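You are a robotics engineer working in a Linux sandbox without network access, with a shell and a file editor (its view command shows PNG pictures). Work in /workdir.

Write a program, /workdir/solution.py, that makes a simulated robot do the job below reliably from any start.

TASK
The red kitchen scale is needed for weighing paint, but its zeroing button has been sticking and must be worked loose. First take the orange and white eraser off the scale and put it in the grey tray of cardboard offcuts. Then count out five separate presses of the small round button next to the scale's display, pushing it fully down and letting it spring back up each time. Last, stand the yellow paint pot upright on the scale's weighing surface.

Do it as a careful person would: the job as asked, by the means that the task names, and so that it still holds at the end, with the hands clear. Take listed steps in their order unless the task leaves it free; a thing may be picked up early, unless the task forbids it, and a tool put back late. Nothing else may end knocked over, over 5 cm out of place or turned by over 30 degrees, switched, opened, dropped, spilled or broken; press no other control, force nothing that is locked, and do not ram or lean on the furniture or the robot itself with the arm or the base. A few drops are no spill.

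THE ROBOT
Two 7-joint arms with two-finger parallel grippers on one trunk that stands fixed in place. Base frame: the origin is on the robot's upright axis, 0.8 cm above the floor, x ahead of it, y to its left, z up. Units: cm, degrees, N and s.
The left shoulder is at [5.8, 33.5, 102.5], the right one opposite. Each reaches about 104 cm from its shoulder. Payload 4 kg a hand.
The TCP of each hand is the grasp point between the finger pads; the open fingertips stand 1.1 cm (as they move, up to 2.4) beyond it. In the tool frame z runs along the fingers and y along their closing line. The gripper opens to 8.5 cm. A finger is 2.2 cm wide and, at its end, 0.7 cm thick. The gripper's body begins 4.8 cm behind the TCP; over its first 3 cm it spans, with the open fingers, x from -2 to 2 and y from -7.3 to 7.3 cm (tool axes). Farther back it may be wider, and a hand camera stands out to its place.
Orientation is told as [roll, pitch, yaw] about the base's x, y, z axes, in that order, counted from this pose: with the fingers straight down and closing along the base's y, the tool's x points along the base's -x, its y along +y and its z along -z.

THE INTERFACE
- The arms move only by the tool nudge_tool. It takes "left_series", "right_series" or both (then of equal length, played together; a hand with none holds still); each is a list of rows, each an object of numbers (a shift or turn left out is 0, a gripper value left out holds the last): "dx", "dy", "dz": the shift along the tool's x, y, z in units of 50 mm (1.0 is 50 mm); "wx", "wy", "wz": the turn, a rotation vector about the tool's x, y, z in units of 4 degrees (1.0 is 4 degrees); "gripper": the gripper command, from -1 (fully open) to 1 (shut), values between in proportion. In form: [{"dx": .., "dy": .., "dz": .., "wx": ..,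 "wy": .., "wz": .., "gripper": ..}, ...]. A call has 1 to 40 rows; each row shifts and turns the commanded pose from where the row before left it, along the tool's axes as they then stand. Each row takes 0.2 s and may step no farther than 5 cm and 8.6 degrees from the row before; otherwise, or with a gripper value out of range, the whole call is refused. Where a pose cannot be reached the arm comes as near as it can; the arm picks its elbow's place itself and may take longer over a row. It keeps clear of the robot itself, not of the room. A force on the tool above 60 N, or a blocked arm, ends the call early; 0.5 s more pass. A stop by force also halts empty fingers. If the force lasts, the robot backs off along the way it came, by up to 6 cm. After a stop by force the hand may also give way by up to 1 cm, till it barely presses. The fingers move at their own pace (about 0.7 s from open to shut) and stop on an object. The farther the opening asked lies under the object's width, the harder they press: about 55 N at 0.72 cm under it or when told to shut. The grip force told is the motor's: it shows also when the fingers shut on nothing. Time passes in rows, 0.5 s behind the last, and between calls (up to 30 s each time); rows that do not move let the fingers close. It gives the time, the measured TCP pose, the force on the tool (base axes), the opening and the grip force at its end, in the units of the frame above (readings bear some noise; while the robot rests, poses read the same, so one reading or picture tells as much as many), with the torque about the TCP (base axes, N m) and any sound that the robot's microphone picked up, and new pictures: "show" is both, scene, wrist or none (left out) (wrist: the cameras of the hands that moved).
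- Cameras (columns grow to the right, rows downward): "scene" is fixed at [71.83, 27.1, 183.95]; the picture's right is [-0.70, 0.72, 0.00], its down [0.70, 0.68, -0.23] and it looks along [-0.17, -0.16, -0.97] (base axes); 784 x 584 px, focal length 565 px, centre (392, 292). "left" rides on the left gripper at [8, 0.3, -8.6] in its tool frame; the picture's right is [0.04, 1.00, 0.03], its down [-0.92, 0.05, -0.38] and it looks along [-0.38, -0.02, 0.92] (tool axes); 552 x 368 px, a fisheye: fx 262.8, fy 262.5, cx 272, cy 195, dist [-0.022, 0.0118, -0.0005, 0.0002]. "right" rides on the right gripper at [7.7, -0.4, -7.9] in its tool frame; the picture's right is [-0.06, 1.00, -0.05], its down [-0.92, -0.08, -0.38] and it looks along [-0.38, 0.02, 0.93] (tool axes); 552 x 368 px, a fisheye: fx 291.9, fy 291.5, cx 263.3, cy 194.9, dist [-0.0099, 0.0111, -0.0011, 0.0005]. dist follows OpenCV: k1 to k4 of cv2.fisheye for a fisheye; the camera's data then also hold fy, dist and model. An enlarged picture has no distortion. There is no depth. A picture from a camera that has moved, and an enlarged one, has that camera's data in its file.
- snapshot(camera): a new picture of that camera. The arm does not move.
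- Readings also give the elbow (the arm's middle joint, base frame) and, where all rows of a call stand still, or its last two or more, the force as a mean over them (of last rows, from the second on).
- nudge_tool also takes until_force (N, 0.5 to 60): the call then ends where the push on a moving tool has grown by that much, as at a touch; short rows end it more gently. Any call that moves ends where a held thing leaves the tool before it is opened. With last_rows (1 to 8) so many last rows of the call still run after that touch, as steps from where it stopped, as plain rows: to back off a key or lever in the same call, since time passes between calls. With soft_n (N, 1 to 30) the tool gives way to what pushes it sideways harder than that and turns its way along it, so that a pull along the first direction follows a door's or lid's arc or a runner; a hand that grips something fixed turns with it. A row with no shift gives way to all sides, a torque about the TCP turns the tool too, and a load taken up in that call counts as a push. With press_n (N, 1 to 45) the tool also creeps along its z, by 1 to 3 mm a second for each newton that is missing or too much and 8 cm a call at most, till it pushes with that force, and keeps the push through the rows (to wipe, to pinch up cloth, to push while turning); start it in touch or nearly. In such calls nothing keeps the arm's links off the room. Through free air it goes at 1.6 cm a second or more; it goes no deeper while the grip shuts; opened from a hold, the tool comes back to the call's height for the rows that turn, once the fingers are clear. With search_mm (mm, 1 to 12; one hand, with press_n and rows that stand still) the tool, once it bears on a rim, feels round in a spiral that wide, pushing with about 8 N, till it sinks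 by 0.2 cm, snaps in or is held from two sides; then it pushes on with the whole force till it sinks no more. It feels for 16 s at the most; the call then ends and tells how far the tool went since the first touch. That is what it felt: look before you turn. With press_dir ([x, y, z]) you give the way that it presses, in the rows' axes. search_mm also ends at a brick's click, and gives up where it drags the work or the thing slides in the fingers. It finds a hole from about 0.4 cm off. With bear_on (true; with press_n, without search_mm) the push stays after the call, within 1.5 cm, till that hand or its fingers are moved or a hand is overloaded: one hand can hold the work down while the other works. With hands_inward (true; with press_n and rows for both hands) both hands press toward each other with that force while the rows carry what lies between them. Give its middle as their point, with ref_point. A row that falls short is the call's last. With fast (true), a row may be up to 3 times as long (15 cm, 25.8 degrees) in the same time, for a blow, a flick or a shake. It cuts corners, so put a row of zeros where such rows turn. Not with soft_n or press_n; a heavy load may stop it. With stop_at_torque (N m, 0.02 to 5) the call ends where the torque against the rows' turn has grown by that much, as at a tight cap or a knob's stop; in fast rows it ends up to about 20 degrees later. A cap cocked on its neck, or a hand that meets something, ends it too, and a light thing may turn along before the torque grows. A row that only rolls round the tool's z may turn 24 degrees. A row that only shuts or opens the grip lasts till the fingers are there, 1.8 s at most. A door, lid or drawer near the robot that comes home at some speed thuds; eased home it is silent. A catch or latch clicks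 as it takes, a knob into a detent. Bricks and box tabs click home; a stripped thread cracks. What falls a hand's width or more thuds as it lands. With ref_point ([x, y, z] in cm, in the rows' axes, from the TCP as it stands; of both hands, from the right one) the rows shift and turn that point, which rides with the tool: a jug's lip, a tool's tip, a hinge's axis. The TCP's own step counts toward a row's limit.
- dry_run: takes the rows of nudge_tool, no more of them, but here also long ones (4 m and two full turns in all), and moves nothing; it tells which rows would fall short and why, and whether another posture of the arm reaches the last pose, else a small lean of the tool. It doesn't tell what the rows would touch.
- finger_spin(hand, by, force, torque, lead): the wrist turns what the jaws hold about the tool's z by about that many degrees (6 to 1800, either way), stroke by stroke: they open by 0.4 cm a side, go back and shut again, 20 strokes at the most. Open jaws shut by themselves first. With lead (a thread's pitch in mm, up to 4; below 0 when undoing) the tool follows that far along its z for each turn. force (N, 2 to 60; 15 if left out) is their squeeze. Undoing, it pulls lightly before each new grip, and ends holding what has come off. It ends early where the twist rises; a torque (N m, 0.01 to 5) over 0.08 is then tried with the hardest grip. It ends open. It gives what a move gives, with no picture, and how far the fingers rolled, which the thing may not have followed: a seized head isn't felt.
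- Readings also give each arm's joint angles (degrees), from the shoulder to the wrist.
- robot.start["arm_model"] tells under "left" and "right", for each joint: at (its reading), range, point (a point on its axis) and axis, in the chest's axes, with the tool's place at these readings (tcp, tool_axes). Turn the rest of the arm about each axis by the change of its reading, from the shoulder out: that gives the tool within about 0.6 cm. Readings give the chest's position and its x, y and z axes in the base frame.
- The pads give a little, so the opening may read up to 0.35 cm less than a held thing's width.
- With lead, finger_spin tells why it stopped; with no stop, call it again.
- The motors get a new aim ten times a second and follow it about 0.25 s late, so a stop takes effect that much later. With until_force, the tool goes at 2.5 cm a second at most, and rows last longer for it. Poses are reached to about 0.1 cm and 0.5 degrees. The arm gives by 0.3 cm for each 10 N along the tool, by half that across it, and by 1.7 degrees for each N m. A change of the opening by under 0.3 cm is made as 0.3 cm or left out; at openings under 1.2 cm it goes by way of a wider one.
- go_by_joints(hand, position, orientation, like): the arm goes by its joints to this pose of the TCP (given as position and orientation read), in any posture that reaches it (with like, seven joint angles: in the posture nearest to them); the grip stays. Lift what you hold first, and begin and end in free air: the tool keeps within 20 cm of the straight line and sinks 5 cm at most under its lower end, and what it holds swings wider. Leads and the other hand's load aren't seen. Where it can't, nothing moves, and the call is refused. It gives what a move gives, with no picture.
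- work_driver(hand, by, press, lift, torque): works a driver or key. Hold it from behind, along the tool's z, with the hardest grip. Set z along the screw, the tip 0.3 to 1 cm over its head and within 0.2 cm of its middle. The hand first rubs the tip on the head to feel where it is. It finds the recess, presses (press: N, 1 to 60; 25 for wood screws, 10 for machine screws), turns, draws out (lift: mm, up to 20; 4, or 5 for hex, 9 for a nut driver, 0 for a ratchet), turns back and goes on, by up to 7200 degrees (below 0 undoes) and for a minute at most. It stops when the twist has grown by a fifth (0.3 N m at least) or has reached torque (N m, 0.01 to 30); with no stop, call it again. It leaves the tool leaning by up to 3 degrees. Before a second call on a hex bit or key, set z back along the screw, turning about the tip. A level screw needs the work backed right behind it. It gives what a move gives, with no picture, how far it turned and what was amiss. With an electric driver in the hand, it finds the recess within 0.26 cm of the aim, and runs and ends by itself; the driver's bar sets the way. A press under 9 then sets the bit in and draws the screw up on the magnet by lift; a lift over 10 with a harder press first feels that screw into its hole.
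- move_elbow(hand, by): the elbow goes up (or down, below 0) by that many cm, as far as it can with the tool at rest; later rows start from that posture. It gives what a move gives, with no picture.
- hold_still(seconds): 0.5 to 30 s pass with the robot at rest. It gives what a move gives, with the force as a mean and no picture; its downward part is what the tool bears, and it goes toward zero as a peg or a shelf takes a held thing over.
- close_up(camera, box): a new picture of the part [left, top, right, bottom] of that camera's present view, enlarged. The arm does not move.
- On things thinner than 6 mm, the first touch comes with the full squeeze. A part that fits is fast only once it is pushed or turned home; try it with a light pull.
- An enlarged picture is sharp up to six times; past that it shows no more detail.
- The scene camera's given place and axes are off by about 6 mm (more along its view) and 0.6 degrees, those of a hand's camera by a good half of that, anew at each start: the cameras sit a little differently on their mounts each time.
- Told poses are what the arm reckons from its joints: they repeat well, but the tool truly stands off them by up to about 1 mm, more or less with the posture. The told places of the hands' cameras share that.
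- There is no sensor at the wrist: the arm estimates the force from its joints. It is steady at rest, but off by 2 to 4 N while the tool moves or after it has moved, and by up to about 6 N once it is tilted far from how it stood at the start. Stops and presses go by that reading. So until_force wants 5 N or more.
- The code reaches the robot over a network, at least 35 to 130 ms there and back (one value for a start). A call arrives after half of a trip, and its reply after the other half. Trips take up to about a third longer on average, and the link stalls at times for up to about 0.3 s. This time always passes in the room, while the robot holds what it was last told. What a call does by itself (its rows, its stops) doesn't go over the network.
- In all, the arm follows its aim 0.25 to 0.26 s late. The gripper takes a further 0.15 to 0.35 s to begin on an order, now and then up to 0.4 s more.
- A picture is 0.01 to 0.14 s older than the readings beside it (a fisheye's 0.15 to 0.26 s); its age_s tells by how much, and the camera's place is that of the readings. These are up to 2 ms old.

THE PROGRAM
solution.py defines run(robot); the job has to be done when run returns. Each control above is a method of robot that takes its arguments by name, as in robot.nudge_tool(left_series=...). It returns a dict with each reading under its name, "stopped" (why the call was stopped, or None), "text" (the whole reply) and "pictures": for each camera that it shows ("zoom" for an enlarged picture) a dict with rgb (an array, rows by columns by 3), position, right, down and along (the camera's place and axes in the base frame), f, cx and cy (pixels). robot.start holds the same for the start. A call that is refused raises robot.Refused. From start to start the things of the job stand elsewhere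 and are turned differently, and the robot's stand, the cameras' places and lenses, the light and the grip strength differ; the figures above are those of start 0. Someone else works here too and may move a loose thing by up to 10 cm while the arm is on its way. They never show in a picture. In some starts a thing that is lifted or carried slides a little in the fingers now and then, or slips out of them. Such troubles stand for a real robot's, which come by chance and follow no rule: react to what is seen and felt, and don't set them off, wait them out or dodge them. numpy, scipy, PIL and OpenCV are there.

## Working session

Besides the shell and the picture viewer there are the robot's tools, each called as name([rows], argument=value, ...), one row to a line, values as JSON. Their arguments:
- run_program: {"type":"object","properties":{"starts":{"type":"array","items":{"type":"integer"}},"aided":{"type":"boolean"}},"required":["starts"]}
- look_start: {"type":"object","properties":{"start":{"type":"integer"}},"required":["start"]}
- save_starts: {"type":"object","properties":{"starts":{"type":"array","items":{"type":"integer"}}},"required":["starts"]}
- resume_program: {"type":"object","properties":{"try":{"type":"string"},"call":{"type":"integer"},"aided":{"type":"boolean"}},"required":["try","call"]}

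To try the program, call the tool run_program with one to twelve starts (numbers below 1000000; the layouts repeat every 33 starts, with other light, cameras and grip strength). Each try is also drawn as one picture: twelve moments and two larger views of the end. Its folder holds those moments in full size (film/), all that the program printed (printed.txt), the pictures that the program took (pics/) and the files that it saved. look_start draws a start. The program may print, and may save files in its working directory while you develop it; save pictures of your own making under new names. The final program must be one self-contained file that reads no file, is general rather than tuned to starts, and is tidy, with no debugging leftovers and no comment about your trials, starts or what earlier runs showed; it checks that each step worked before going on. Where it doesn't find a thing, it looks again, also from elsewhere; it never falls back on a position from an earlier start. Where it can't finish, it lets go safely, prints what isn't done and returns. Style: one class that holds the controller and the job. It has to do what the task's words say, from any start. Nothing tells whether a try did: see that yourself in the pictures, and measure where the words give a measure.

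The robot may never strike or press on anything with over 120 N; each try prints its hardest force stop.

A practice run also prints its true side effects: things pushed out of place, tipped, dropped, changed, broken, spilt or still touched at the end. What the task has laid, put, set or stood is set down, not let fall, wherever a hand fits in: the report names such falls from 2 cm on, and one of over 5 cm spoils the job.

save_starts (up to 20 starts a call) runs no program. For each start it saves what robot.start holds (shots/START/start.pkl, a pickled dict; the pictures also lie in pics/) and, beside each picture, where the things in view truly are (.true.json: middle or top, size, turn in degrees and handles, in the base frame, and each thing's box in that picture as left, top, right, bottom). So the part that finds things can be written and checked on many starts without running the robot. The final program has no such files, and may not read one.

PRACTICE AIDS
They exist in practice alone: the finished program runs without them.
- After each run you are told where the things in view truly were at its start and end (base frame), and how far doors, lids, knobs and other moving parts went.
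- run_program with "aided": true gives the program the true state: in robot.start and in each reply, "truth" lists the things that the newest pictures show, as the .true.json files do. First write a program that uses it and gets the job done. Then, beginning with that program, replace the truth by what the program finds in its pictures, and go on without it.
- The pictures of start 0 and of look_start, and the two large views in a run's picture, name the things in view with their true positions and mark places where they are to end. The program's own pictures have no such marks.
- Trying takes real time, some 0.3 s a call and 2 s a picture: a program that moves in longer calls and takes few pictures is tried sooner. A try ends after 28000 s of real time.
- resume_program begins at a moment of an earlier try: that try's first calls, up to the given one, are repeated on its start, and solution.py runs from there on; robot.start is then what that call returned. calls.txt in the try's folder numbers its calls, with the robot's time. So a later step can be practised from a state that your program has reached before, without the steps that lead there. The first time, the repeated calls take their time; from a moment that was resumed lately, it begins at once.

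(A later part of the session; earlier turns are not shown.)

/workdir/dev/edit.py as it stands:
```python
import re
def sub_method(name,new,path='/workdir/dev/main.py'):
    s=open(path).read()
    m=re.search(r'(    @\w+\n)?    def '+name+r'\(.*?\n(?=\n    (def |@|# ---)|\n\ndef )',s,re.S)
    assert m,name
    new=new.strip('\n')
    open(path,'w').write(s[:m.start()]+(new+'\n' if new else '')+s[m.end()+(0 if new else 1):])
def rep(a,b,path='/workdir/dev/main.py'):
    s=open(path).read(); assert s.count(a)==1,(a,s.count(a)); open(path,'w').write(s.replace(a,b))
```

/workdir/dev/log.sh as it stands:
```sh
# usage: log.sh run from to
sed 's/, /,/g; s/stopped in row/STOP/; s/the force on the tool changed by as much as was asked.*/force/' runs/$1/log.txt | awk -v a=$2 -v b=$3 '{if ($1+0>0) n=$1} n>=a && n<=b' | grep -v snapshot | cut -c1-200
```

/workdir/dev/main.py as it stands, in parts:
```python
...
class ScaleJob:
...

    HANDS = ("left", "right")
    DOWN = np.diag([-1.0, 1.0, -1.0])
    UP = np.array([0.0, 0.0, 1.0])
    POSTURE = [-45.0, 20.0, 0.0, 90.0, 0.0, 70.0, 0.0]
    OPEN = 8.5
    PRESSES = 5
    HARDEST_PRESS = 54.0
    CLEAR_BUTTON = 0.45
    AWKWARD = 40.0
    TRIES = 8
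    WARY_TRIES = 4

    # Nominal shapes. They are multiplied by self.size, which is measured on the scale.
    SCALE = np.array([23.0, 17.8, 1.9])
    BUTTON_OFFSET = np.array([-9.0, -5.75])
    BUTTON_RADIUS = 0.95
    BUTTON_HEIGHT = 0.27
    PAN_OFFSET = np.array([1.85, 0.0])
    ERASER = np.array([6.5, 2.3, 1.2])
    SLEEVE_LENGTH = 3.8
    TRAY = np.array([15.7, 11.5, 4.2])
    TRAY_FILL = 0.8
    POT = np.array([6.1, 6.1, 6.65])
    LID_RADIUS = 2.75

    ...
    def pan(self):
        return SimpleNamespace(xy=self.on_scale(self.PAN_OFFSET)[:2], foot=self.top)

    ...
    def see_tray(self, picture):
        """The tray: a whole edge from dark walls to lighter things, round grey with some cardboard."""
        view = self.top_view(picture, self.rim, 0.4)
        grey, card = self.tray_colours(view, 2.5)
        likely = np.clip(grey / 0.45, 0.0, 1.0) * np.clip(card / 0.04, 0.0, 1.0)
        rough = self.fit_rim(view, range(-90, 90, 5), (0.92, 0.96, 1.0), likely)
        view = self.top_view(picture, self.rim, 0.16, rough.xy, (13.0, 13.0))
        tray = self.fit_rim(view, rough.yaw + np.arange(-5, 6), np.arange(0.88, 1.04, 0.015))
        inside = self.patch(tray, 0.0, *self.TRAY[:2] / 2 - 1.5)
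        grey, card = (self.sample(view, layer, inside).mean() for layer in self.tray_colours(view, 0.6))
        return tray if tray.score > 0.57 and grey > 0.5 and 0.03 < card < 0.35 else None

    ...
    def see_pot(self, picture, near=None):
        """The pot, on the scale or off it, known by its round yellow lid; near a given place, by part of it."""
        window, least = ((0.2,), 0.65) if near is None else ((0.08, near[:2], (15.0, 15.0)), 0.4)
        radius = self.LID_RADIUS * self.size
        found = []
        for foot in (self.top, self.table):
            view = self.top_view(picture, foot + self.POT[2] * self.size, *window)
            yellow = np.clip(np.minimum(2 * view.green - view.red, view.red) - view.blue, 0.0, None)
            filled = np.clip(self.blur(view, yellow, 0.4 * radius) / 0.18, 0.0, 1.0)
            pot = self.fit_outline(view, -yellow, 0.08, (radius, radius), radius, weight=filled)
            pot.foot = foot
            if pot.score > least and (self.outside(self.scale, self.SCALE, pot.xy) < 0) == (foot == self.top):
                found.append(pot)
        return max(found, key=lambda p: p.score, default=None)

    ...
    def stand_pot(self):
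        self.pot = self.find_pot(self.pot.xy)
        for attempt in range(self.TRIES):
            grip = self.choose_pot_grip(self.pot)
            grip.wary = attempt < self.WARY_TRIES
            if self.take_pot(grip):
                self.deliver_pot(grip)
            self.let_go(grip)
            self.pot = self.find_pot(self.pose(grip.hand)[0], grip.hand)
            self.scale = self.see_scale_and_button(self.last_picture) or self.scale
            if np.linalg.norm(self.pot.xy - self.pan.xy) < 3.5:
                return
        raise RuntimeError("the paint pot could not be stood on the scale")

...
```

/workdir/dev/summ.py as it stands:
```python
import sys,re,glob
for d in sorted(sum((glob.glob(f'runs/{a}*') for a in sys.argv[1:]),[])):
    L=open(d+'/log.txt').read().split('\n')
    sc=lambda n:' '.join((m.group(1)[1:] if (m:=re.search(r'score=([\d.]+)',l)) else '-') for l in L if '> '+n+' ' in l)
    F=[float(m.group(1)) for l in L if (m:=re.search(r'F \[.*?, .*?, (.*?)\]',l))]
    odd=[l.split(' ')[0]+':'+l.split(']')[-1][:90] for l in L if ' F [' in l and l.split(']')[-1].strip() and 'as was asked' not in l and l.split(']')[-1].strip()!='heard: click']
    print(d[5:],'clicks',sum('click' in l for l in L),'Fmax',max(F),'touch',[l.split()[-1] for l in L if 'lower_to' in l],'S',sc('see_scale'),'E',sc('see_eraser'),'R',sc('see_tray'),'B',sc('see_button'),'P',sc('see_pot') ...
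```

```bash
cd /workdir && sh dev/log.sh 015_start1 138 165 | sed 's/ j \[[^]]*\]//' | cut -c1-170; cat dev/main.py dev/tail.py > solution.py
```

```text
138 235.4 r 2 [67.54,-32.18,90.48] [0,15,-179] F [-0.4,-1.4,-0.6] o 8.52 0.1
   > see_pot {xy=[67.52,-32.2] yaw=0 score=0.81 foot=81.37}
140 239.3 r 15 [67.51,-32.2,84.95] [0,15,-179] F [-0.5,-0.6,-0.2] o 8.52 0.0
   > see_pot {xy=[68.36,-32.16] yaw=0 score=0.53 foot=81.37}
   > has_moved False
142 240.9 r 2 [67.53,-32.2,84.99] [0,15,-179] F [-0.1,-0.8,0.3] o 6.12 37.7
143 242.7 r 6 [67.53,-32.23,88.91] [0,15,-179] F [0.4,-0.4,-2.2] o 6.12 37.3
144 244.9 r 8 [68.08,-29.62,88.86] [0,15,-177] F [0.6,-1.7,-2.2] o 6.12 37.6
145 247.1 r 8 [68.51,-26.9,88.79] [0,15,-174] F [-0.3,0.3,-1.7] o 6.12 37.5
146 249.3 r 8 [68.99,-24.34,88.87] [0,15,-172] F [0.4,-0.4,-0.9] o 6.12 37.5
147 251.5 r 8 [69.57,-21.67,89.01] [0,15,-170] F [0.4,-1.2,1.7] o 5.59 18.9
148 252.6 r 2 [69.57,-21.67,89.01] [0,15,-170] F [0.7,-1.0,1.5] o 5.59 19.7
149 253.9 r 8 [69.54,-21.67,89.01] [0,15,-170] F [-0.8,-1.2,0.3] o 5.59 18.8 STOP 4 (right hand): force
   > lower_to_touch 4.05
150 255.3 r 2 [69.52,-21.74,89.0] [0,15,-170] F [-0.3,-0.9,-0.7] o 8.52 0.0
151 257.1 r 6 [69.52,-21.7,95.37] [0,15,-170] F [-0.2,-1.5,-0.9] o 8.52 0.1
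152 259.0 r 6 [66.69,-22.3,103.29] [0,12,-170] F [-0.4,-0.5,-0.6] o 8.52 0.1
   > see_pot {xy=[69.2,-21.8] yaw=0 score=0.84 foot=81.37}
   > see_scale {xy=[70.19,-8.66] yaw=-12.85 length=22.83 width=17.63 fill=0.77 score=0.83}
   > choose_pot_grip {hand=right lean=15 width=6.13 release=3.50 height=3.58 cost=1.32}
154 262.0 r 10 [69.19,-21.8,93.93] [0,15,-119] F [0.4,-1.0,-0.2] o 8.52 0.1
   > see_pot {xy=[69.16,-21.44] yaw=0 score=0.81 foot=81.37}
156 263.8 r 5 [69.13,-21.43,90.46] [0,15,-109] F [0.3,-1.2,-0.4] o 8.52 0.1
   > see_pot {xy=[69.12,-21.32] yaw=0 score=0.80 foot=81.37}
158 267.7 r 15 [69.15,-21.35,85.0] [0,15,-109] F [-0.2,-0.6,0.9] o 8.52 0.0
   > see_pot {xy=[69.32,-20.56] yaw=0 score=0.42 foot=81.37}
   > has_moved False
160 269.9 r 2 [69.15,-21.35,85.04] [0,15,-109] F [-0.3,-0.6,0.8] o 6.05 40.8
161 271.7 r 6 [69.19,-21.33,88.81] [0,15,-109] F [0.4,-1.4,-2.2] o 6.05 41.0
162 273.9 r 8 [69.74,-18.9,88.86] [0,15,-119] F [-0.2,-0.5,-1.6] o 6.05 40.7
163 276.1 r 8 [70.39,-16.46,88.79] [0,15,-129] F [-0.4,-1.0,-0.6] o 6.05 40.8
164 278.3 r 8 [70.88,-14.01,88.87] [0,15,-139] F [0.6,-2.1,-1.7] o 6.05 41.2
165 280.5 r 8 [71.43,-11.5,88.82] [0,15,-150] F [0.8,-1.4,-2.2] o 6.05 40.7
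```

run_program(starts=[29,100,111,114,116,119,131,132])

```text
start 29: the program ran to its end; ended at 189 s after 115 calls; force stops 0; side effects: none; picture: runs/016_start29/film.png
truly, at the start (base frame, cm): eraser middle [62.6, 5.8, 83.6], turned 98.0 degrees; offcut tray top [66.2, 31.1, 81.5], turned -35.0 degrees; kitchen scale tare button middle [56.4, -7.4, 83.1], slid to -0.0 (shut 0.0, open 0.2); yellow paint pot middle [64.5, -26.2, 84.3], turned -89.0 degrees; kitchen scale pan top [66.0, 0.8, 83.0], turned -77.0 degrees; yellow paint lid middle [64.5, -26.2, 87.2], turned -89.0 degrees; cardboard offcut middle [61.2, 31.8, 81.7], turned -47.0 degrees; cardboard offcut middle [64.7, 29.3, 81.7], turned -44.0 degrees; kitchen scale middle [64.1, 0.4, 82.0], turned -77.0 degrees; offcut tray middle [66.2, 31.1, 83.2], turned -35.0 degrees; cardboard offcut middle [64.0, 35.3, 81.7], turned -39.0 degrees; cardboard offcut middle [68.3, 26.9, 81.7], turned -36.0 degrees; cardboard offcut middle [67.6, 32.8, 81.7], turned -32.0 degrees
truly, at the end (base frame, cm): eraser middle [66.1, 31.6, 82.5], turned -169.0 degrees; offcut tray top [66.2, 31.1, 81.5], turned -35.0 degrees; kitchen scale tare button middle [56.4, -7.4, 83.1], slid to -0.0 (shut 0.0, open 0.2); yellow paint pot middle [65.9, 1.0, 86.2], turned -67.0 degrees; kitchen scale pan top [66.0, 0.8, 83.0], turned -77.0 degrees; cardboard offcut middle [61.2, 31.8, 81.7], turned -47.0 degrees; cardboard offcut middle [64.0, 35.3, 81.7], turned -39.0 degrees; offcut tray middle [66.2, 31.1, 83.2], turned -35.0 degrees; cardboard offcut middle [64.7, 29.3, 81.7], turned -44.0 degrees; cardboard offcut middle [68.3, 26.9, 81.7], turned -36.0 degrees; glue tip cap middle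 [75.3, -37.4, 81.6], turned 77.0 degrees; coin middle [72.2, -61.5, 81.2], turned -33.0 degrees; cardboard top panel middle [82.8, 29.3, 81.2], turned -82.0 degrees; yellow paint lid middle [65.9, 1.0, 89.2], turned -67.0 degrees
truly, parts that move: kitchen scale tare button slides from 0 (shut) to 2 (open) mm: -0 at the start, -0 to 2.2 on the way, -0 at the end; open box crank turns from 0 (shut) to 360 (open) degrees: -0 at the start, -0 to -0 on the way, -0 at the end; cardboard paddle slides from -7 (shut) to 1 (open) mm: -0.1 at the start, -0.1 to -0.1 on the way, -0.1 at the end
Done: put the eraser in the tray
Done: press the button five times
Done: stand the paint pot on the scale

start 100: the program ran to its end; ended at 191 s after 109 calls; force stops 0; side effects: none; picture: runs/016_start100/film.png
truly, at the start (base frame, cm): eraser middle [70.7, -12.2, 83.9], turned 67.0 degrees; offcut tray top [71.8, 12.2, 81.8], turned -173.0 degrees; kitchen scale tare button middle [59.7, -12.0, 83.4], slid to -0.0 (shut 0.0, open 0.2); yellow paint pot middle [67.0, -32.3, 84.6], turned -96.0 degrees; kitchen scale pan top [71.8, -8.7, 83.3], turned -103.0 degrees; yellow paint lid middle [67.0, -32.3, 87.5], turned -96.0 degrees; cardboard offcut middle [67.5, 14.0, 82.0], turned -175.0 degrees; offcut tray middle [71.8, 12.2, 83.5], turned -173.0 degrees; cardboard offcut middle [71.7, 14.5, 82.0], turned 177.0 degrees; cardboard offcut middle [71.9, 10.0, 82.0], turned -171.0 degrees; kitchen scale middle [69.9, -8.3, 82.3], turned -103.0 degrees
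truly, at the end (base frame, cm): eraser middle [71.7, 13.0, 82.8], turned 30.0 degrees; offcut tray top [71.8, 12.2, 81.8], turned -173.0 degrees; kitchen scale tare button middle [59.7, -12.0, 83.4], slid to -0.0 (shut 0.0, open 0.2); yellow paint pot middle [71.8, -8.0, 86.5], turned -76.0 degrees; kitchen scale pan top [71.8, -8.7, 83.3], turned -103.0 degrees; cardboard offcut middle [67.5, 14.0, 82.0], turned -175.0 degrees; yellow paint lid middle [71.8, -8.0, 89.4], turned -76.0 degrees; glue tip cap middle [80.4, -36.2, 81.9], turned 135.0 degrees; cardboard offcut middle [71.7, 14.5, 82.0], turned 177.0 degrees
truly, parts that move: kitchen scale tare button slides from 0 (shut) to 2 (open) mm: -0 at the start, -0 to 2.1 on the way, -0 at the end; coin tipper turns from 0 (shut) to 62 (open) degrees: -0 at the start, -0 to -0 on the way, -0 at the end; coin bank crank turns from 0 (shut) to 360 (open) degrees: -0 at the start, -0 to -0 on the way, -0 at the end; coin bank drawer slides from 0 (shut) to 88 (open) mm: 0 at the start, 0 to 0 on the way, 0 at the end; push rod slides from -1 (shut) to 26 (open) mm: -0.1 at the start, -0.1 to -0.1 on the way, -0.1 at the end; cardboard paddle slides from -7 (shut) to 1 (open) mm: -0.1 at the start, -0.1 to -0.1 on the way, -0.1 at the end; open box crank turns from 0 (shut) to 360 (open) degrees: -0 at the start, -0 to -0 on the way, -0 at the end
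Done: put the eraser in the tray
Done: press the button five times
Done: stand the paint pot on the scale

start 111: the program ran to its end; ended at 156 s after 97 calls; force stops 0; side effects: none; picture: runs/016_start111/film.png
truly, at the start (base frame, cm): eraser middle [83.7, 5.3, 74.8], turned -7.0 degrees; offcut tray top [77.1, 23.1, 72.9], turned 108.0 degrees; kitchen scale tare button middle [69.5, -3.7, 74.3], slid to -0.0 (shut 0.0, open 0.2); yellow paint pot middle [73.2, -21.5, 75.4], turned -87.0 degrees; kitchen scale pan top [79.4, 1.4, 74.2], turned -91.0 degrees; yellow paint lid middle [73.2, -21.5, 78.0], turned -87.0 degrees; kitchen scale middle [77.7, 1.4, 73.4], turned -91.0 degrees; cardboard offcut middle [75.1, 22.6, 73.1], turned 110.0 degrees; offcut tray middle [77.1, 23.1, 74.4], turned 108.0 degrees; cardboard offcut middle [76.3, 19.0, 73.1], turned 104.0 degrees; instant glue bottle middle [86.7, -26.9, 77.4], turned -48.0 degrees; cardboard offcut middle [77.8, 27.2, 73.1], turned 107.0 degrees
truly, at the end (base frame, cm): eraser middle [77.4, 23.2, 73.8], turned 10.0 degrees; offcut tray top [77.1, 23.1, 72.9], turned 108.0 degrees; kitchen scale tare button middle [69.5, -3.7, 74.3], slid to -0.0 (shut 0.0, open 0.2); yellow paint pot middle [79.6, 1.4, 77.1], turned -72.0 degrees; kitchen scale pan top [79.5, 1.4, 74.2], turned -91.0 degrees; cardboard offcut middle [75.1, 22.6, 73.1], turned 110.0 degrees; cardboard offcut middle [77.8, 27.2, 73.1], turned 107.0 degrees; offcut tray middle [77.1, 23.1, 74.4], turned 108.0 degrees
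truly, parts that move: kitchen scale tare button slides from 0 (shut) to 2 (open) mm: -0 at the start, -0 to 1.9 on the way, -0 at the end; cardboard paddle slides from -6 (shut) to 1 (open) mm: -0.1 at the start, -0.1 to -0.1 on the way, -0.1 at the end; open box crank turns from 0 (shut) to 360 (open) degrees: -0 at the start, -0 to -0 on the way, -0 at the end; coin bank drawer slides from 0 (shut) to 78 (open) mm: 0 at the start, 0 to 0 on the way, 0 at the end; coin tipper turns from 0 (shut) to 62 (open) degrees: -0 at the start, -0 to -0 on the way, -0 at the end
Done: put the eraser in the tray
Done: press the button five times
Done: stand the paint pot on the scale

start 114: the program ran to its end; ended at 168 s after 97 calls; force stops 0; side effects: none; picture: runs/016_start114/film.png
truly, at the start (base frame, cm): eraser middle [77.6, -11.5, 72.7], turned 72.0 degrees; offcut tray top [75.0, 18.6, 70.9], turned -74.0 degrees; kitchen scale tare button middle [66.4, -7.3, 72.2], slid to -0.0 (shut 0.0, open 0.2); yellow paint pot middle [73.5, -26.9, 73.3], turned -115.0 degrees; kitchen scale pan top [77.3, -6.3, 72.2], turned -112.0 degrees; yellow paint lid middle [73.5, -26.9, 75.8], turned -115.0 degrees; cardboard offcut middle [72.1, 21.8, 71.0], turned -86.0 degrees; cardboard offcut middle [73.1, 18.2, 71.0], turned -83.0 degrees; cardboard offcut middle [74.1, 14.6, 71.0], turned -75.0 degrees; offcut tray middle [75.0, 18.6, 72.3], turned -74.0 degrees; cardboard offcut middle [76.9, 18.9, 71.0], turned -72.0 degrees; cardboard offcut middle [75.9, 22.5, 71.0], turned -78.0 degrees; kitchen scale middle [75.7, -5.6, 71.3], turned -112.0 degrees; glue tip cap middle [76.1, -37.3, 70.9], turned 108.0 degrees
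truly, at the end (base frame, cm): eraser middle [75.0, 19.3, 71.7], turned 31.0 degrees; offcut tray top [75.0, 18.6, 70.9], turned -74.0 degrees; kitchen scale tare button middle [66.4, -7.3, 72.2], slid to -0.0 (shut 0.0, open 0.2); yellow paint pot middle [77.1, -6.4, 74.9], turned -104.0 degrees; kitchen scale pan top [77.3, -6.3, 72.2], turned -112.0 degrees; glue tip cap middle [76.1, -37.3, 70.9], turned 108.0 degrees; cardboard offcut middle [72.1, 21.8, 71.0], turned -86.0 degrees; cardboard offcut middle [75.9, 22.5, 71.0], turned -78.0 degrees; cardboard offcut middle [73.1, 18.2, 71.0], turned -83.0 degrees; offcut tray middle [75.0, 18.6, 72.3], turned -74.0 degrees; coin middle [76.1, -52.1, 70.6], turned -27.0 degrees; instant glue bottle middle [83.6, -35.6, 75.3], turned -88.0 degrees; cardboard offcut middle [76.9, 18.9, 71.0], turned -72.0 degrees; cardboard offcut middle [74.1, 14.6, 71.0], turned -75.0 degrees
truly, parts that move: kitchen scale tare button slides from 0 (shut) to 2 (open) mm: -0 at the start, -0 to 1.9 on the way, -0 at the end; open box crank turns from 0 (shut) to 360 (open) degrees: -0 at the start, -0 to -0 on the way, -0 at the end; cardboard paddle slides from -6 (shut) to 1 (open) mm: -0.1 at the start, -0.1 to -0.1 on the way, -0.1 at the end; coin tipper turns from 0 (shut) to 62 (open) degrees: -0 at the start, -0 to -0 on the way, -0 at the end; push rod slides from 0 (shut) to 22 (open) mm: -0.1 at the start, -0.1 to -0.1 on the way, -0.1 at the end; coin bank crank turns from 0 (shut) to 360 (open) degrees: -0 at the start, -0 to -0 on the way, -0 at the end; coin bank drawer slides from 0 (shut) to 76 (open) mm: 0 at the start, 0 to 0 on the way, 0 at the end
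Done: put the eraser in the tray
Done: press the button five times
Done: stand the paint pot on the scale

start 116: the program ran to its end; ended at 161 s after 94 calls; force stops 0; side effects: none; picture: runs/016_start116/film.png
truly, at the start (base frame, cm): eraser middle [72.7, -4.3, 81.6], turned -114.0 degrees; offcut tray top [62.7, 42.9, 79.6], turned 94.0 degrees; kitchen scale tare button middle [58.8, -6.9, 81.2], slid to -0.0 (shut 0.0, open 0.2); yellow paint pot middle [68.6, -27.0, 82.3], turned -93.0 degrees; kitchen scale pan top [70.5, -3.0, 81.0], turned -100.0 degrees; yellow paint lid middle [68.6, -27.0, 85.2], turned -93.0 degrees; cardboard offcut middle [60.8, 38.8, 79.8], turned 90.0 degrees; kitchen scale middle [68.6, -2.7, 80.1], turned -100.0 degrees; cardboard offcut middle [65.2, 38.6, 79.8], turned 82.0 degrees; offcut tray middle [62.7, 42.9, 81.3], turned 94.0 degrees; cardboard offcut middle [60.5, 42.9, 79.8], turned 96.0 degrees
truly, at the end (base frame, cm): eraser middle [62.8, 43.0, 80.4], turned -87.0 degrees; offcut tray top [62.7, 42.9, 79.6], turned 94.0 degrees; kitchen scale tare button middle [58.8, -6.9, 81.2], slid to -0.0 (shut 0.0, open 0.2); yellow paint pot middle [70.7, -3.2, 84.2], turned -76.0 degrees; kitchen scale pan top [70.5, -3.0, 81.0], turned -100.0 degrees; cardboard offcut middle [60.8, 38.8, 79.8], turned 90.0 degrees; offcut tray middle [62.7, 42.9, 81.3], turned 94.0 degrees; cardboard offcut middle [60.4, 43.0, 79.8], turned 96.0 degrees; cardboard offcut middle [65.2, 38.7, 79.8], turned 81.0 degrees; cardboard offcut middle [65.0, 42.8, 79.8], turned 83.0 degrees; cardboard offcut middle [64.6, 47.0, 79.8], turned 93.0 degrees
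truly, parts that move: kitchen scale tare button slides from 0 (shut) to 2 (open) mm: -0 at the start, -0 to 2.1 on the way, -0 at the end; open box crank turns from 0 (shut) to 360 (open) degrees: -0 at the start, -0 to -0 on the way, -0 at the end; cardboard paddle slides from -6 (shut) to 1 (open) mm: -0.1 at the start, -0.1 to -0.1 on the way, -0.1 at the end; coin bank drawer slides from 0 (shut) to 86 (open) mm: 0 at the start, 0 to 0 on the way, 0 at the end; coin tipper turns from 0 (shut) to 62 (open) degrees: -0 at the start, -0 to -0 on the way, -0 at the end
Done: put the eraser in the tray
Done: press the button five times
Done: stand the paint pot on the scale

start 119: the program ran to its end; ended at 169 s after 97 calls; force stops 0; side effects: none; picture: runs/016_start119/film.png
truly, at the start (base frame, cm): eraser middle [58.1, -2.1, 72.1], turned -97.0 degrees; offcut tray top [69.4, 19.9, 70.3], turned 161.0 degrees; kitchen scale tare button middle [53.0, -5.1, 71.7], slid to -0.0 (shut 0.0, open 0.2); yellow paint pot middle [58.1, -21.9, 72.7], turned -91.0 degrees; kitchen scale pan top [62.4, 0.3, 71.6], turned -88.0 degrees; yellow paint lid middle [58.1, -21.9, 75.3], turned -91.0 degrees; cardboard offcut middle [66.7, 22.9, 70.5], turned 160.0 degrees; offcut tray middle [69.4, 19.9, 71.8], turned 161.0 degrees; cardboard offcut middle [68.6, 18.1, 70.5], turned 163.0 degrees; cardboard offcut middle [70.2, 21.7, 70.5], turned 152.0 degrees; cardboard offcut middle [72.1, 16.9, 70.5], turned 157.0 degrees; kitchen scale middle [60.8, 0.3, 70.8], turned -88.0 degrees; cardboard offcut middle [73.7, 20.4, 70.5], turned 149.0 degrees; cardboard strip middle [80.5, -4.5, 78.7], turned -40.0 degrees; instant glue bottle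 middle [79.7, -21.0, 74.7], turned -59.0 degrees
truly, at the end (base frame, cm): eraser middle [69.8, 20.2, 71.2], turned 72.0 degrees; offcut tray top [69.4, 19.9, 70.3], turned 161.0 degrees; kitchen scale tare button middle [53.0, -5.0, 71.7], slid to -0.0 (shut 0.0, open 0.2); yellow paint pot middle [62.3, 0.2, 74.4], turned -73.0 degrees; kitchen scale pan top [62.5, 0.4, 71.6], turned -88.0 degrees; cardboard offcut middle [66.7, 22.9, 70.5], turned 160.0 degrees; offcut tray middle [69.4, 19.9, 71.8], turned 161.0 degrees; cardboard offcut middle [68.6, 18.1, 70.5], turned 163.0 degrees; cardboard offcut middle [73.7, 20.4, 70.5], turned 149.0 degrees; glue tip cap middle [78.9, -32.1, 70.4], turned 117.0 degrees; coin tipper middle [87.0, -41.4, 79.2], turned to -0.0 degrees (shut 0.0, open 62.0); cardboard offcut middle [72.1, 16.9, 70.5], turned 157.0 degrees; push rod middle [86.5, -41.0, 76.2], slid to -0.01 (shut 0.0, open 2.2)
truly, parts that move: kitchen scale tare button slides from 0 (shut) to 2 (open) mm: -0 at the start, -0 to 1.9 on the way, -0 at the end; coin tipper turns from 0 (shut) to 62 (open) degrees: -0 at the start, -0 to -0 on the way, -0 at the end; cardboard paddle slides from -6 (shut) to 1 (open) mm: -0.1 at the start, -0.1 to -0.1 on the way, -0.1 at the end; open box crank turns from 0 (shut) to 360 (open) degrees: -0 at the start, -0 to -0 on the way, -0 at the end; push rod slides from 0 (shut) to 22 (open) mm: -0.1 at the start, -0.1 to -0.1 on the way, -0.1 at the end; coin bank drawer slides from 0 (shut) to 76 (open) mm: 0 at the start, 0 to 0 on the way, 0 at the end
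Done: put the eraser in the tray
Done: press the button five times
Done: stand the paint pot on the scale

start 131: the program ran to its end; ended at 174 s after 105 calls; force stops 0; side effects: none; picture: runs/016_start131/film.png
truly, at the start (base frame, cm): eraser middle [58.2, -13.9, 81.9], turned -21.0 degrees; offcut tray top [69.0, 17.4, 79.8], turned 71.0 degrees; kitchen scale tare button middle [56.6, -19.0, 81.4], slid to -0.0 (shut 0.0, open 0.2); yellow paint pot middle [63.1, -35.5, 82.6], turned -104.0 degrees; kitchen scale pan top [65.9, -10.8, 81.3], turned -76.0 degrees; yellow paint lid middle [63.1, -35.5, 85.5], turned -104.0 degrees; cardboard offcut middle [65.6, 14.3, 80.0], turned 67.0 degrees; cardboard offcut middle [67.0, 18.3, 80.0], turned 74.0 degrees; offcut tray middle [69.0, 17.4, 81.5], turned 71.0 degrees; cardboard offcut middle [69.7, 12.5, 80.0], turned 60.0 degrees; kitchen scale middle [64.1, -11.2, 80.3], turned -76.0 degrees; cardboard offcut middle [71.0, 16.5, 80.0], turned 62.0 degrees; cardboard offcut middle [72.4, 20.6, 80.0], turned 70.0 degrees
truly, at the end (base frame, cm): eraser middle [69.3, 17.6, 80.8], turned -15.0 degrees; offcut tray top [69.0, 17.4, 79.8], turned 71.0 degrees; kitchen scale tare button middle [56.6, -19.0, 81.4], slid to -0.0 (shut 0.0, open 0.2); yellow paint pot middle [65.8, -10.9, 84.5], turned -82.0 degrees; kitchen scale pan top [65.9, -10.8, 81.3], turned -76.0 degrees; yellow paint lid middle [65.8, -10.9, 87.4], turned -82.0 degrees; cardboard offcut middle [67.0, 18.3, 80.0], turned 74.0 degrees; offcut tray middle [69.0, 17.4, 81.5], turned 71.0 degrees; glue tip cap middle [77.3, -38.6, 79.9], turned 65.0 degrees; cardboard offcut middle [65.6, 14.3, 80.0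], turned 67.0 degrees; cardboard offcut middle [72.4, 20.6, 80.0], turned 70.0 degrees; kitchen scale middle [64.1, -11.2, 80.3], turned -76.0 degrees; cardboard offcut middle [71.0, 16.5, 80.0], turned 62.0 degrees; cardboard offcut middle [69.7, 12.5, 80.0], turned 60.0 degrees
truly, parts that move: kitchen scale tare button slides from 0 (shut) to 2 (open) mm: -0 at the start, -0 to 2.1 on the way, -0 at the end; cardboard paddle slides from -7 (shut) to 1 (open) mm: -0.1 at the start, -0.1 to -0.1 on the way, -0.1 at the end; open box crank turns from 0 (shut) to 360 (open) degrees: -0 at the start, -0 to -0 on the way, -0 at the end; coin tipper turns from 0 (shut) to 62 (open) degrees: -0 at the start, -0 to -0 on the way, -0 at the end; coin bank drawer slides from 0 (shut) to 87 (open) mm: 0 at the start, 0 to 0 on the way, 0 at the end; coin bank crank turns from 0 (shut) to 360 (open) degrees: -0 at the start, -0 to -0 on the way, -0 at the end
Done: put the eraser in the tray
Done: press the button five times
Done: stand the paint pot on the scale

start 132: the program ran to its end; ended at 170 s after 105 calls; force stops 0; side effects: none; picture: runs/016_start132/film.png
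truly, at the start (base frame, cm): eraser middle [68.4, 6.8, 81.2], turned 20.0 degrees; offcut tray top [69.9, 45.1, 79.1], turned -59.0 degrees; kitchen scale tare button middle [55.3, -5.1, 80.7], slid to -0.0 (shut 0.0, open 0.2); yellow paint pot middle [65.2, -22.6, 81.9], turned -72.0 degrees; kitchen scale pan top [65.2, 2.2, 80.6], turned -81.0 degrees; yellow paint lid middle [65.2, -22.6, 84.7], turned -72.0 degrees; kitchen scale middle [63.4, 1.9, 79.7], turned -81.0 degrees; cardboard offcut middle [67.9, 44.1, 79.3], turned -68.0 degrees; cardboard offcut middle [70.1, 40.5, 79.3], turned -60.0 degrees; cardboard offcut middle [65.8, 47.7, 79.3], turned -71.0 degrees; offcut tray middle [69.9, 45.1, 80.8], turned -59.0 degrees; cardboard offcut middle [71.9, 46.1, 79.3], turned -57.0 degrees; cardboard offcut middle [69.7, 49.7, 79.3], turned -63.0 degrees
truly, at the end (base frame, cm): eraser middle [70.1, 45.9, 80.1], turned 29.0 degrees; offcut tray top [69.9, 45.1, 79.1], turned -59.0 degrees; kitchen scale tare button middle [55.3, -5.1, 80.7], slid to -0.0 (shut 0.0, open 0.2); yellow paint pot middle [65.3, 2.5, 83.7], turned -46.0 degrees; kitchen scale pan top [65.2, 2.2, 80.6], turned -81.0 degrees; cardboard offcut middle [65.8, 47.7, 79.3], turned -71.0 degrees; cardboard offcut middle [67.9, 44.1, 79.3], turned -68.0 degrees; cardboard offcut middle [70.1, 40.5, 79.3], turned -60.0 degrees; offcut tray middle [69.9, 45.1, 80.8], turned -59.0 degrees; cardboard offcut middle [69.7, 49.7, 79.3], turned -63.0 degrees; cardboard offcut middle [71.9, 46.1, 79.3], turned -57.0 degrees; yellow paint lid middle [65.3, 2.5, 86.6], turned -46.0 degrees; cardboard top panel middle [84.7, 32.8, 78.9], turned -80.0 degrees; coin middle [80.7, -53.8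, 78.8], turned 72.0 degrees; glue tip cap middle [84.6, -25.6, 79.2], turned 149.0 degrees; kitchen scale middle [63.4, 1.9, 79.7], turned -81.0 degrees
truly, parts that move: kitchen scale tare button slides from 0 (shut) to 2 (open) mm: -0 at the start, -0 to 2.1 on the way, -0 at the end; cardboard paddle slides from -6 (shut) to 1 (open) mm: -0.1 at the start, -0.1 to -0.1 on the way, -0.1 at the end; open box crank turns from 0 (shut) to 360 (open) degrees: -0 at the start, -0 to -0 on the way, -0 at the end; coin bank drawer slides from 0 (shut) to 86 (open) mm: 0 at the start, 0 to 0 on the way, 0 at the end
Done: put the eraser in the tray
Done: press the button five times
Done: stand the paint pot on the scale
```

```bash
cd /workdir && python3 dev/summ.py 016 | cut -c1-300; sh dev/log.sh 016_start131 38 72 | sed 's/ j \[[^]]*\]//' | cut -c1-110
```

```text
016_start100 clicks 5 Fmax 17.8 touch ['0.57', 'None', '0.10'] S .81 .50 .83 .79 .83 .53 .84 E .50 .41 .38 .35 .37 R - - - - - - - .67 .69 .69 B .85 P .84 .85 .84 .82 .58 .86
016_start111 clicks 5 Fmax 20.1 touch ['0.31', 'None', '-0.01'] S .81 .67 .58 .82 .86 .58 .86 E .48 .50 .50 .44 .44 R .72 .74 .74 B .75 P .87 .89 .89 .88 .81 .89
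016_start114 clicks 5 Fmax 16.6 touch ['1.10', 'None', '-0.07'] S .83 .48 .75 .41 .84 .44 - .84 E .46 .28 .27 .25 .27 R .70 .72 .71 B .87 P .87 .88 .87 .84 .78 .88
016_start116 clicks 5 Fmax 10.3 touch ['0.41', 'None', '-0.02'] S .82 .58 .88 - .85 .53 .87 E .51 .50 .48 .48 .38 R .70 .70 .71 B .88 P .85 .89 .87 .84 .64 .89
016_start119 clicks 5 Fmax 22.0 touch ['0.16', 'None', '-0.06'] S .81 .77 .78 .81 .87 .73 .87 E .46 .42 .24 .14 .50 R - .66 .70 .69 B .89 P .87 .92 .89 .86 .49 .92
016_start131 clicks 5 Fmax 15.8 touch ['0.48', 'None', '-0.01'] S .84 .57 .69 .84 .75 .84 .53 .84 E .66 .50 .65 .68 .64 .49 .44 R .73 .70 .69 .72 B .88 P .85 .87 .86 .80 .60 .87
016_start132 clicks 5 Fmax 16.2 touch ['-0.03', 'None', '-0.04'] S .83 .68 .80 .52 .85 .69 .85 E .62 .63 .48 .53 .62 .55 .53 .53 R .73 .69 .69 B .90 P .84 .86 .85 .81 .53 .87
016_start29 clicks 5 Fmax 19.4 touch ['0.34', '-0.00', 'None', '-0.00'] S .83 .70 .82 .83 .74 .83 .72 .83 E .50 .24 .25 .37 .48 .32 .28 .24 .27 R .73 .71 .71 .72 B .88 P .85 .85 .82 .77 .63 .85
38 62.4 l 2 [69.13,17.55,93.39] [0,15,166] F [0.8,1.0,-1.3] o 8.51 0.0
39 64.2 l 6 [66.34,18.27,101.44] [0,12,166] F [-1.0,-0.9,-2.0] o 8.51 0.1
   > see_eraser {xy=[69.37,17.68] yaw=-14.04 length=3.86 width=2.37 fill=0.87 score=0.44 foot=79.46}
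   > see_scale {xy=[64.61,-9.85] yaw=13.35 length=22.18 width=17.43 fill=0.91 score=0.75}
41 65.4 l 2 [66.43,18.23,101.31] [0,12,166] F [-0.7,-0.6,-1.4] o 8.51 0.0
   > see_tray {xy=[69.32,17.56] yaw=72 score=0.72}
43 69.5 l 10 [51.04,37.06,109.17] [0,50,128] F [0.9,-0.9,-0.7] o 8.51 0.1
44 72.4 r 11 [61.91,-10.99,101.36] [0,12,-159] F [-0.3,-0.2,0.7] o 8.51 0.1
   > see_scale {xy=[64.25,-11.28] yaw=13.32 length=22.81 width=17.68 fill=0.88 score=0.84}
46 74.4 r 2 [61.91,-11.0,101.36] [0,12,-159] F [-0.5,-0.2,0.8] o 0.0 29.3
47 76.2 r 6 [56.85,-18.96,93.5] [0,0,-164] F [0.2,-0.1,1.0] o 0.0 30.1
48 77.8 r 5 [56.91,-18.88,88.51] [0,0,-164] F [-0.6,-0.6,0.8] o 0.0 30.3
   > see_button {xy=[56.88,-19.09] yaw=0 score=0.88}
   > aim_at_button [56.88,-19.09,83.98]
50 80.3 r 9 [56.9,-19.05,84.76] [0,0,-164] F [-0.2,-0.8,1.1] o 0.0 30.1
51 82.5 r 8 [56.87,-19.03,83.91] [0,0,-164] F [-1.9,-0.9,2.9] o 0.0 29.7
52 83.9 r 4 [56.88,-19.01,83.81] [0,0,-164] F [-1.6,-1.2,5.1] o 0.0 30.3 heard: click
53 85.3 r 4 [56.86,-19.01,83.72] [0,0,-164] F [-2.5,-1.5,7.4] o 0.0 30.2
54 86.7 r 4 [56.86,-19.01,83.71] [0,0,-164] F [-2.0,-1.4,10.4] o 0.0 30.1
55 88.0 r 4 [56.86,-19.01,83.7] [0,0,-164] F [-2.9,-1.8,13.7] o 0.0 30.3
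56 90.2 r 8 [56.87,-19.01,84.72] [0,0,-164] F [-0.3,-1.3,-1.2] o 0.0 30.4
57 91.6 r 4 [56.89,-19.11,84.82] [0,0,-164] F [-0.1,-1.5,-1.5] o 0.0 29.5
58 93.8 r 8 [56.81,-19.1,83.73] [0,0,-164] F [-1.8,-2.1,6.5] o 0.0 29.7 heard: click
59 95.2 r 4 [56.81,-19.1,83.72] [0,0,-164] F [-3.1,-2.5,10.7] o 0.0 30.4
60 96.6 r 4 [56.8,-19.1,83.71] [0,0,-164] F [-2.5,-2.6,13.7] o 0.0 30.6
61 98.8 r 8 [56.93,-19.08,84.82] [0,0,-164] F [-0.5,-1.3,0.8] o 0.0 29.8
62 100.2 r 4 [56.84,-19.11,84.73] [0,0,-164] F [-0.1,-1.4,1.2] o 0.0 30.0
63 102.4 r 8 [56.85,-19.11,83.73] [0,0,-164] F [-1.2,-2.2,9.0] o 0.0 29.8 heard: click
64 103.8 r 4 [56.85,-19.11,83.72] [0,0,-164] F [-0.5,-2.2,11.8] o 0.0 30.3
65 105.2 r 4 [56.85,-19.11,83.71] [0,0,-164] F [-1.8,-1.4,15.1] o 0.0 29.7
66 107.4 r 8 [56.88,-19.11,84.78] [0,0,-164] F [-0.1,-1.7,0.2] o 0.0 29.8
67 108.8 r 4 [56.87,-19.11,84.77] [0,0,-164] F [0.0,-1.6,0.0] o 0.0 30.3
68 110.9 r 8 [56.77,-19.11,83.72] [0,0,-164] F [-1.4,-2.0,8.7] o 0.0 30.2 heard: click
69 112.3 r 4 [56.77,-19.11,83.71] [0,0,-164] F [-2.4,-2.3,12.3] o 0.0 30.0
70 113.7 r 4 [56.77,-19.11,83.7] [0,0,-164] F [-3.5,-3.0,15.8] o 0.0 29.7
71 115.9 r 8 [56.86,-19.13,84.72] [0,0,-164] F [-1.5,-0.2,0.0] o 0.0 29.5
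72 117.3 r 4 [56.86,-19.14,84.84] [0,0,-164] F [-1.1,-0.1,-0.4] o 0.0 29.8
```

```bash
cd /workdir && cat > /tmp/e.py <<'E'
import sys; sys.path.insert(0,'/workdir/dev')
from edit import *
rep("    CLEAR_BUTTON = 0.45\n","")
rep("    WARY_TRIES = 4\n","""    WARY_TRIES = 4

    # How well an outline has to fit (0 to 1) for the thing to count as seen in full.
    CLEAR_BUTTON = 0.45
    CLEAR_RIM = 0.54
    CLEAR_LID = 0.65
""")
rep("tray.score > 0.57","tray.score > self.CLEAR_RIM")
rep("((0.2,), 0.65)","((0.2,), self.CLEAR_LID)")
rep("if np.linalg.norm(self.pot.xy - self.pan.xy) < 3.5:","if self.pot.score > self.CLEAR_LID and np.linalg.norm(self.pot.xy - self.pan.xy) < 3.5:")
E
python3 /tmp/e.py; cp dev/main.py solution.py; python3 -m pyflakes solution.py 2>&1 | head -3; awk 'length>120{print FILENAME": "FNR}' solution.py; python3 - <<'E'
import re,ast
s=open('/workdir/solution.py').read(); ast.parse(s)
names=re.findall(r'    def (\w+)',s)+re.findall(r'^    ([A-Z_]+) =',s,re.M)
print('unused:',[n for n in names if not re.search(r'\.'+n+r'\b',s) and n!='__init__'])
print('lines',s.count('\n')); print([l.strip() for l in s.split('\n') if re.search(r'print\(|open\(|\btrial|\bstart \d|earlier|debug|truth',l)])
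E
sed -n 1,45p solution.py
```

```text
python3.13: No module named pyflakes
unused: []
lines 891
['print("Done:", steps.pop(0)[0])', 'print(f"Stopped: {trouble}. Not done:", "; ".join(name for name, _ in steps))']
"""Clear the kitchen scale, press its zeroing button five times and stand the paint pot on it.

Lengths are in cm, angles in degrees, forces in N, places in the base frame.
"""
from itertools import chain, product
from types import SimpleNamespace

import cv2
import numpy as np
from scipy.spatial.transform import Rotation


class ScaleJob:
    """The arm controller, the vision and the steps of the job."""

    HANDS = ("left", "right")
    DOWN = np.diag([-1.0, 1.0, -1.0])
    UP = np.array([0.0, 0.0, 1.0])
    POSTURE = [-45.0, 20.0, 0.0, 90.0, 0.0, 70.0, 0.0]
    OPEN = 8.5
    PRESSES = 5
    HARDEST_PRESS = 54.0
    AWKWARD = 40.0
    TRIES = 8
    WARY_TRIES = 4

    # How well an outline has to fit (0 to 1) for the thing to count as seen in full.
    CLEAR_BUTTON = 0.45
    CLEAR_RIM = 0.54
    CLEAR_LID = 0.65

    # Nominal shapes. They are multiplied by self.size, which is measured on the scale.
    SCALE = np.array([23.0, 17.8, 1.9])
    BUTTON_OFFSET = np.array([-9.0, -5.75])
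    BUTTON_RADIUS = 0.95
    BUTTON_HEIGHT = 0.27
    PAN_OFFSET = np.array([1.85, 0.0])
    ERASER = np.array([6.5, 2.3, 1.2])
    SLEEVE_LENGTH = 3.8
    TRAY = np.array([15.7, 11.5, 4.2])
    TRAY_FILL = 0.8
    POT = np.array([6.1, 6.1, 6.65])
    LID_RADIUS = 2.75

    def __init__(self, robot):
```

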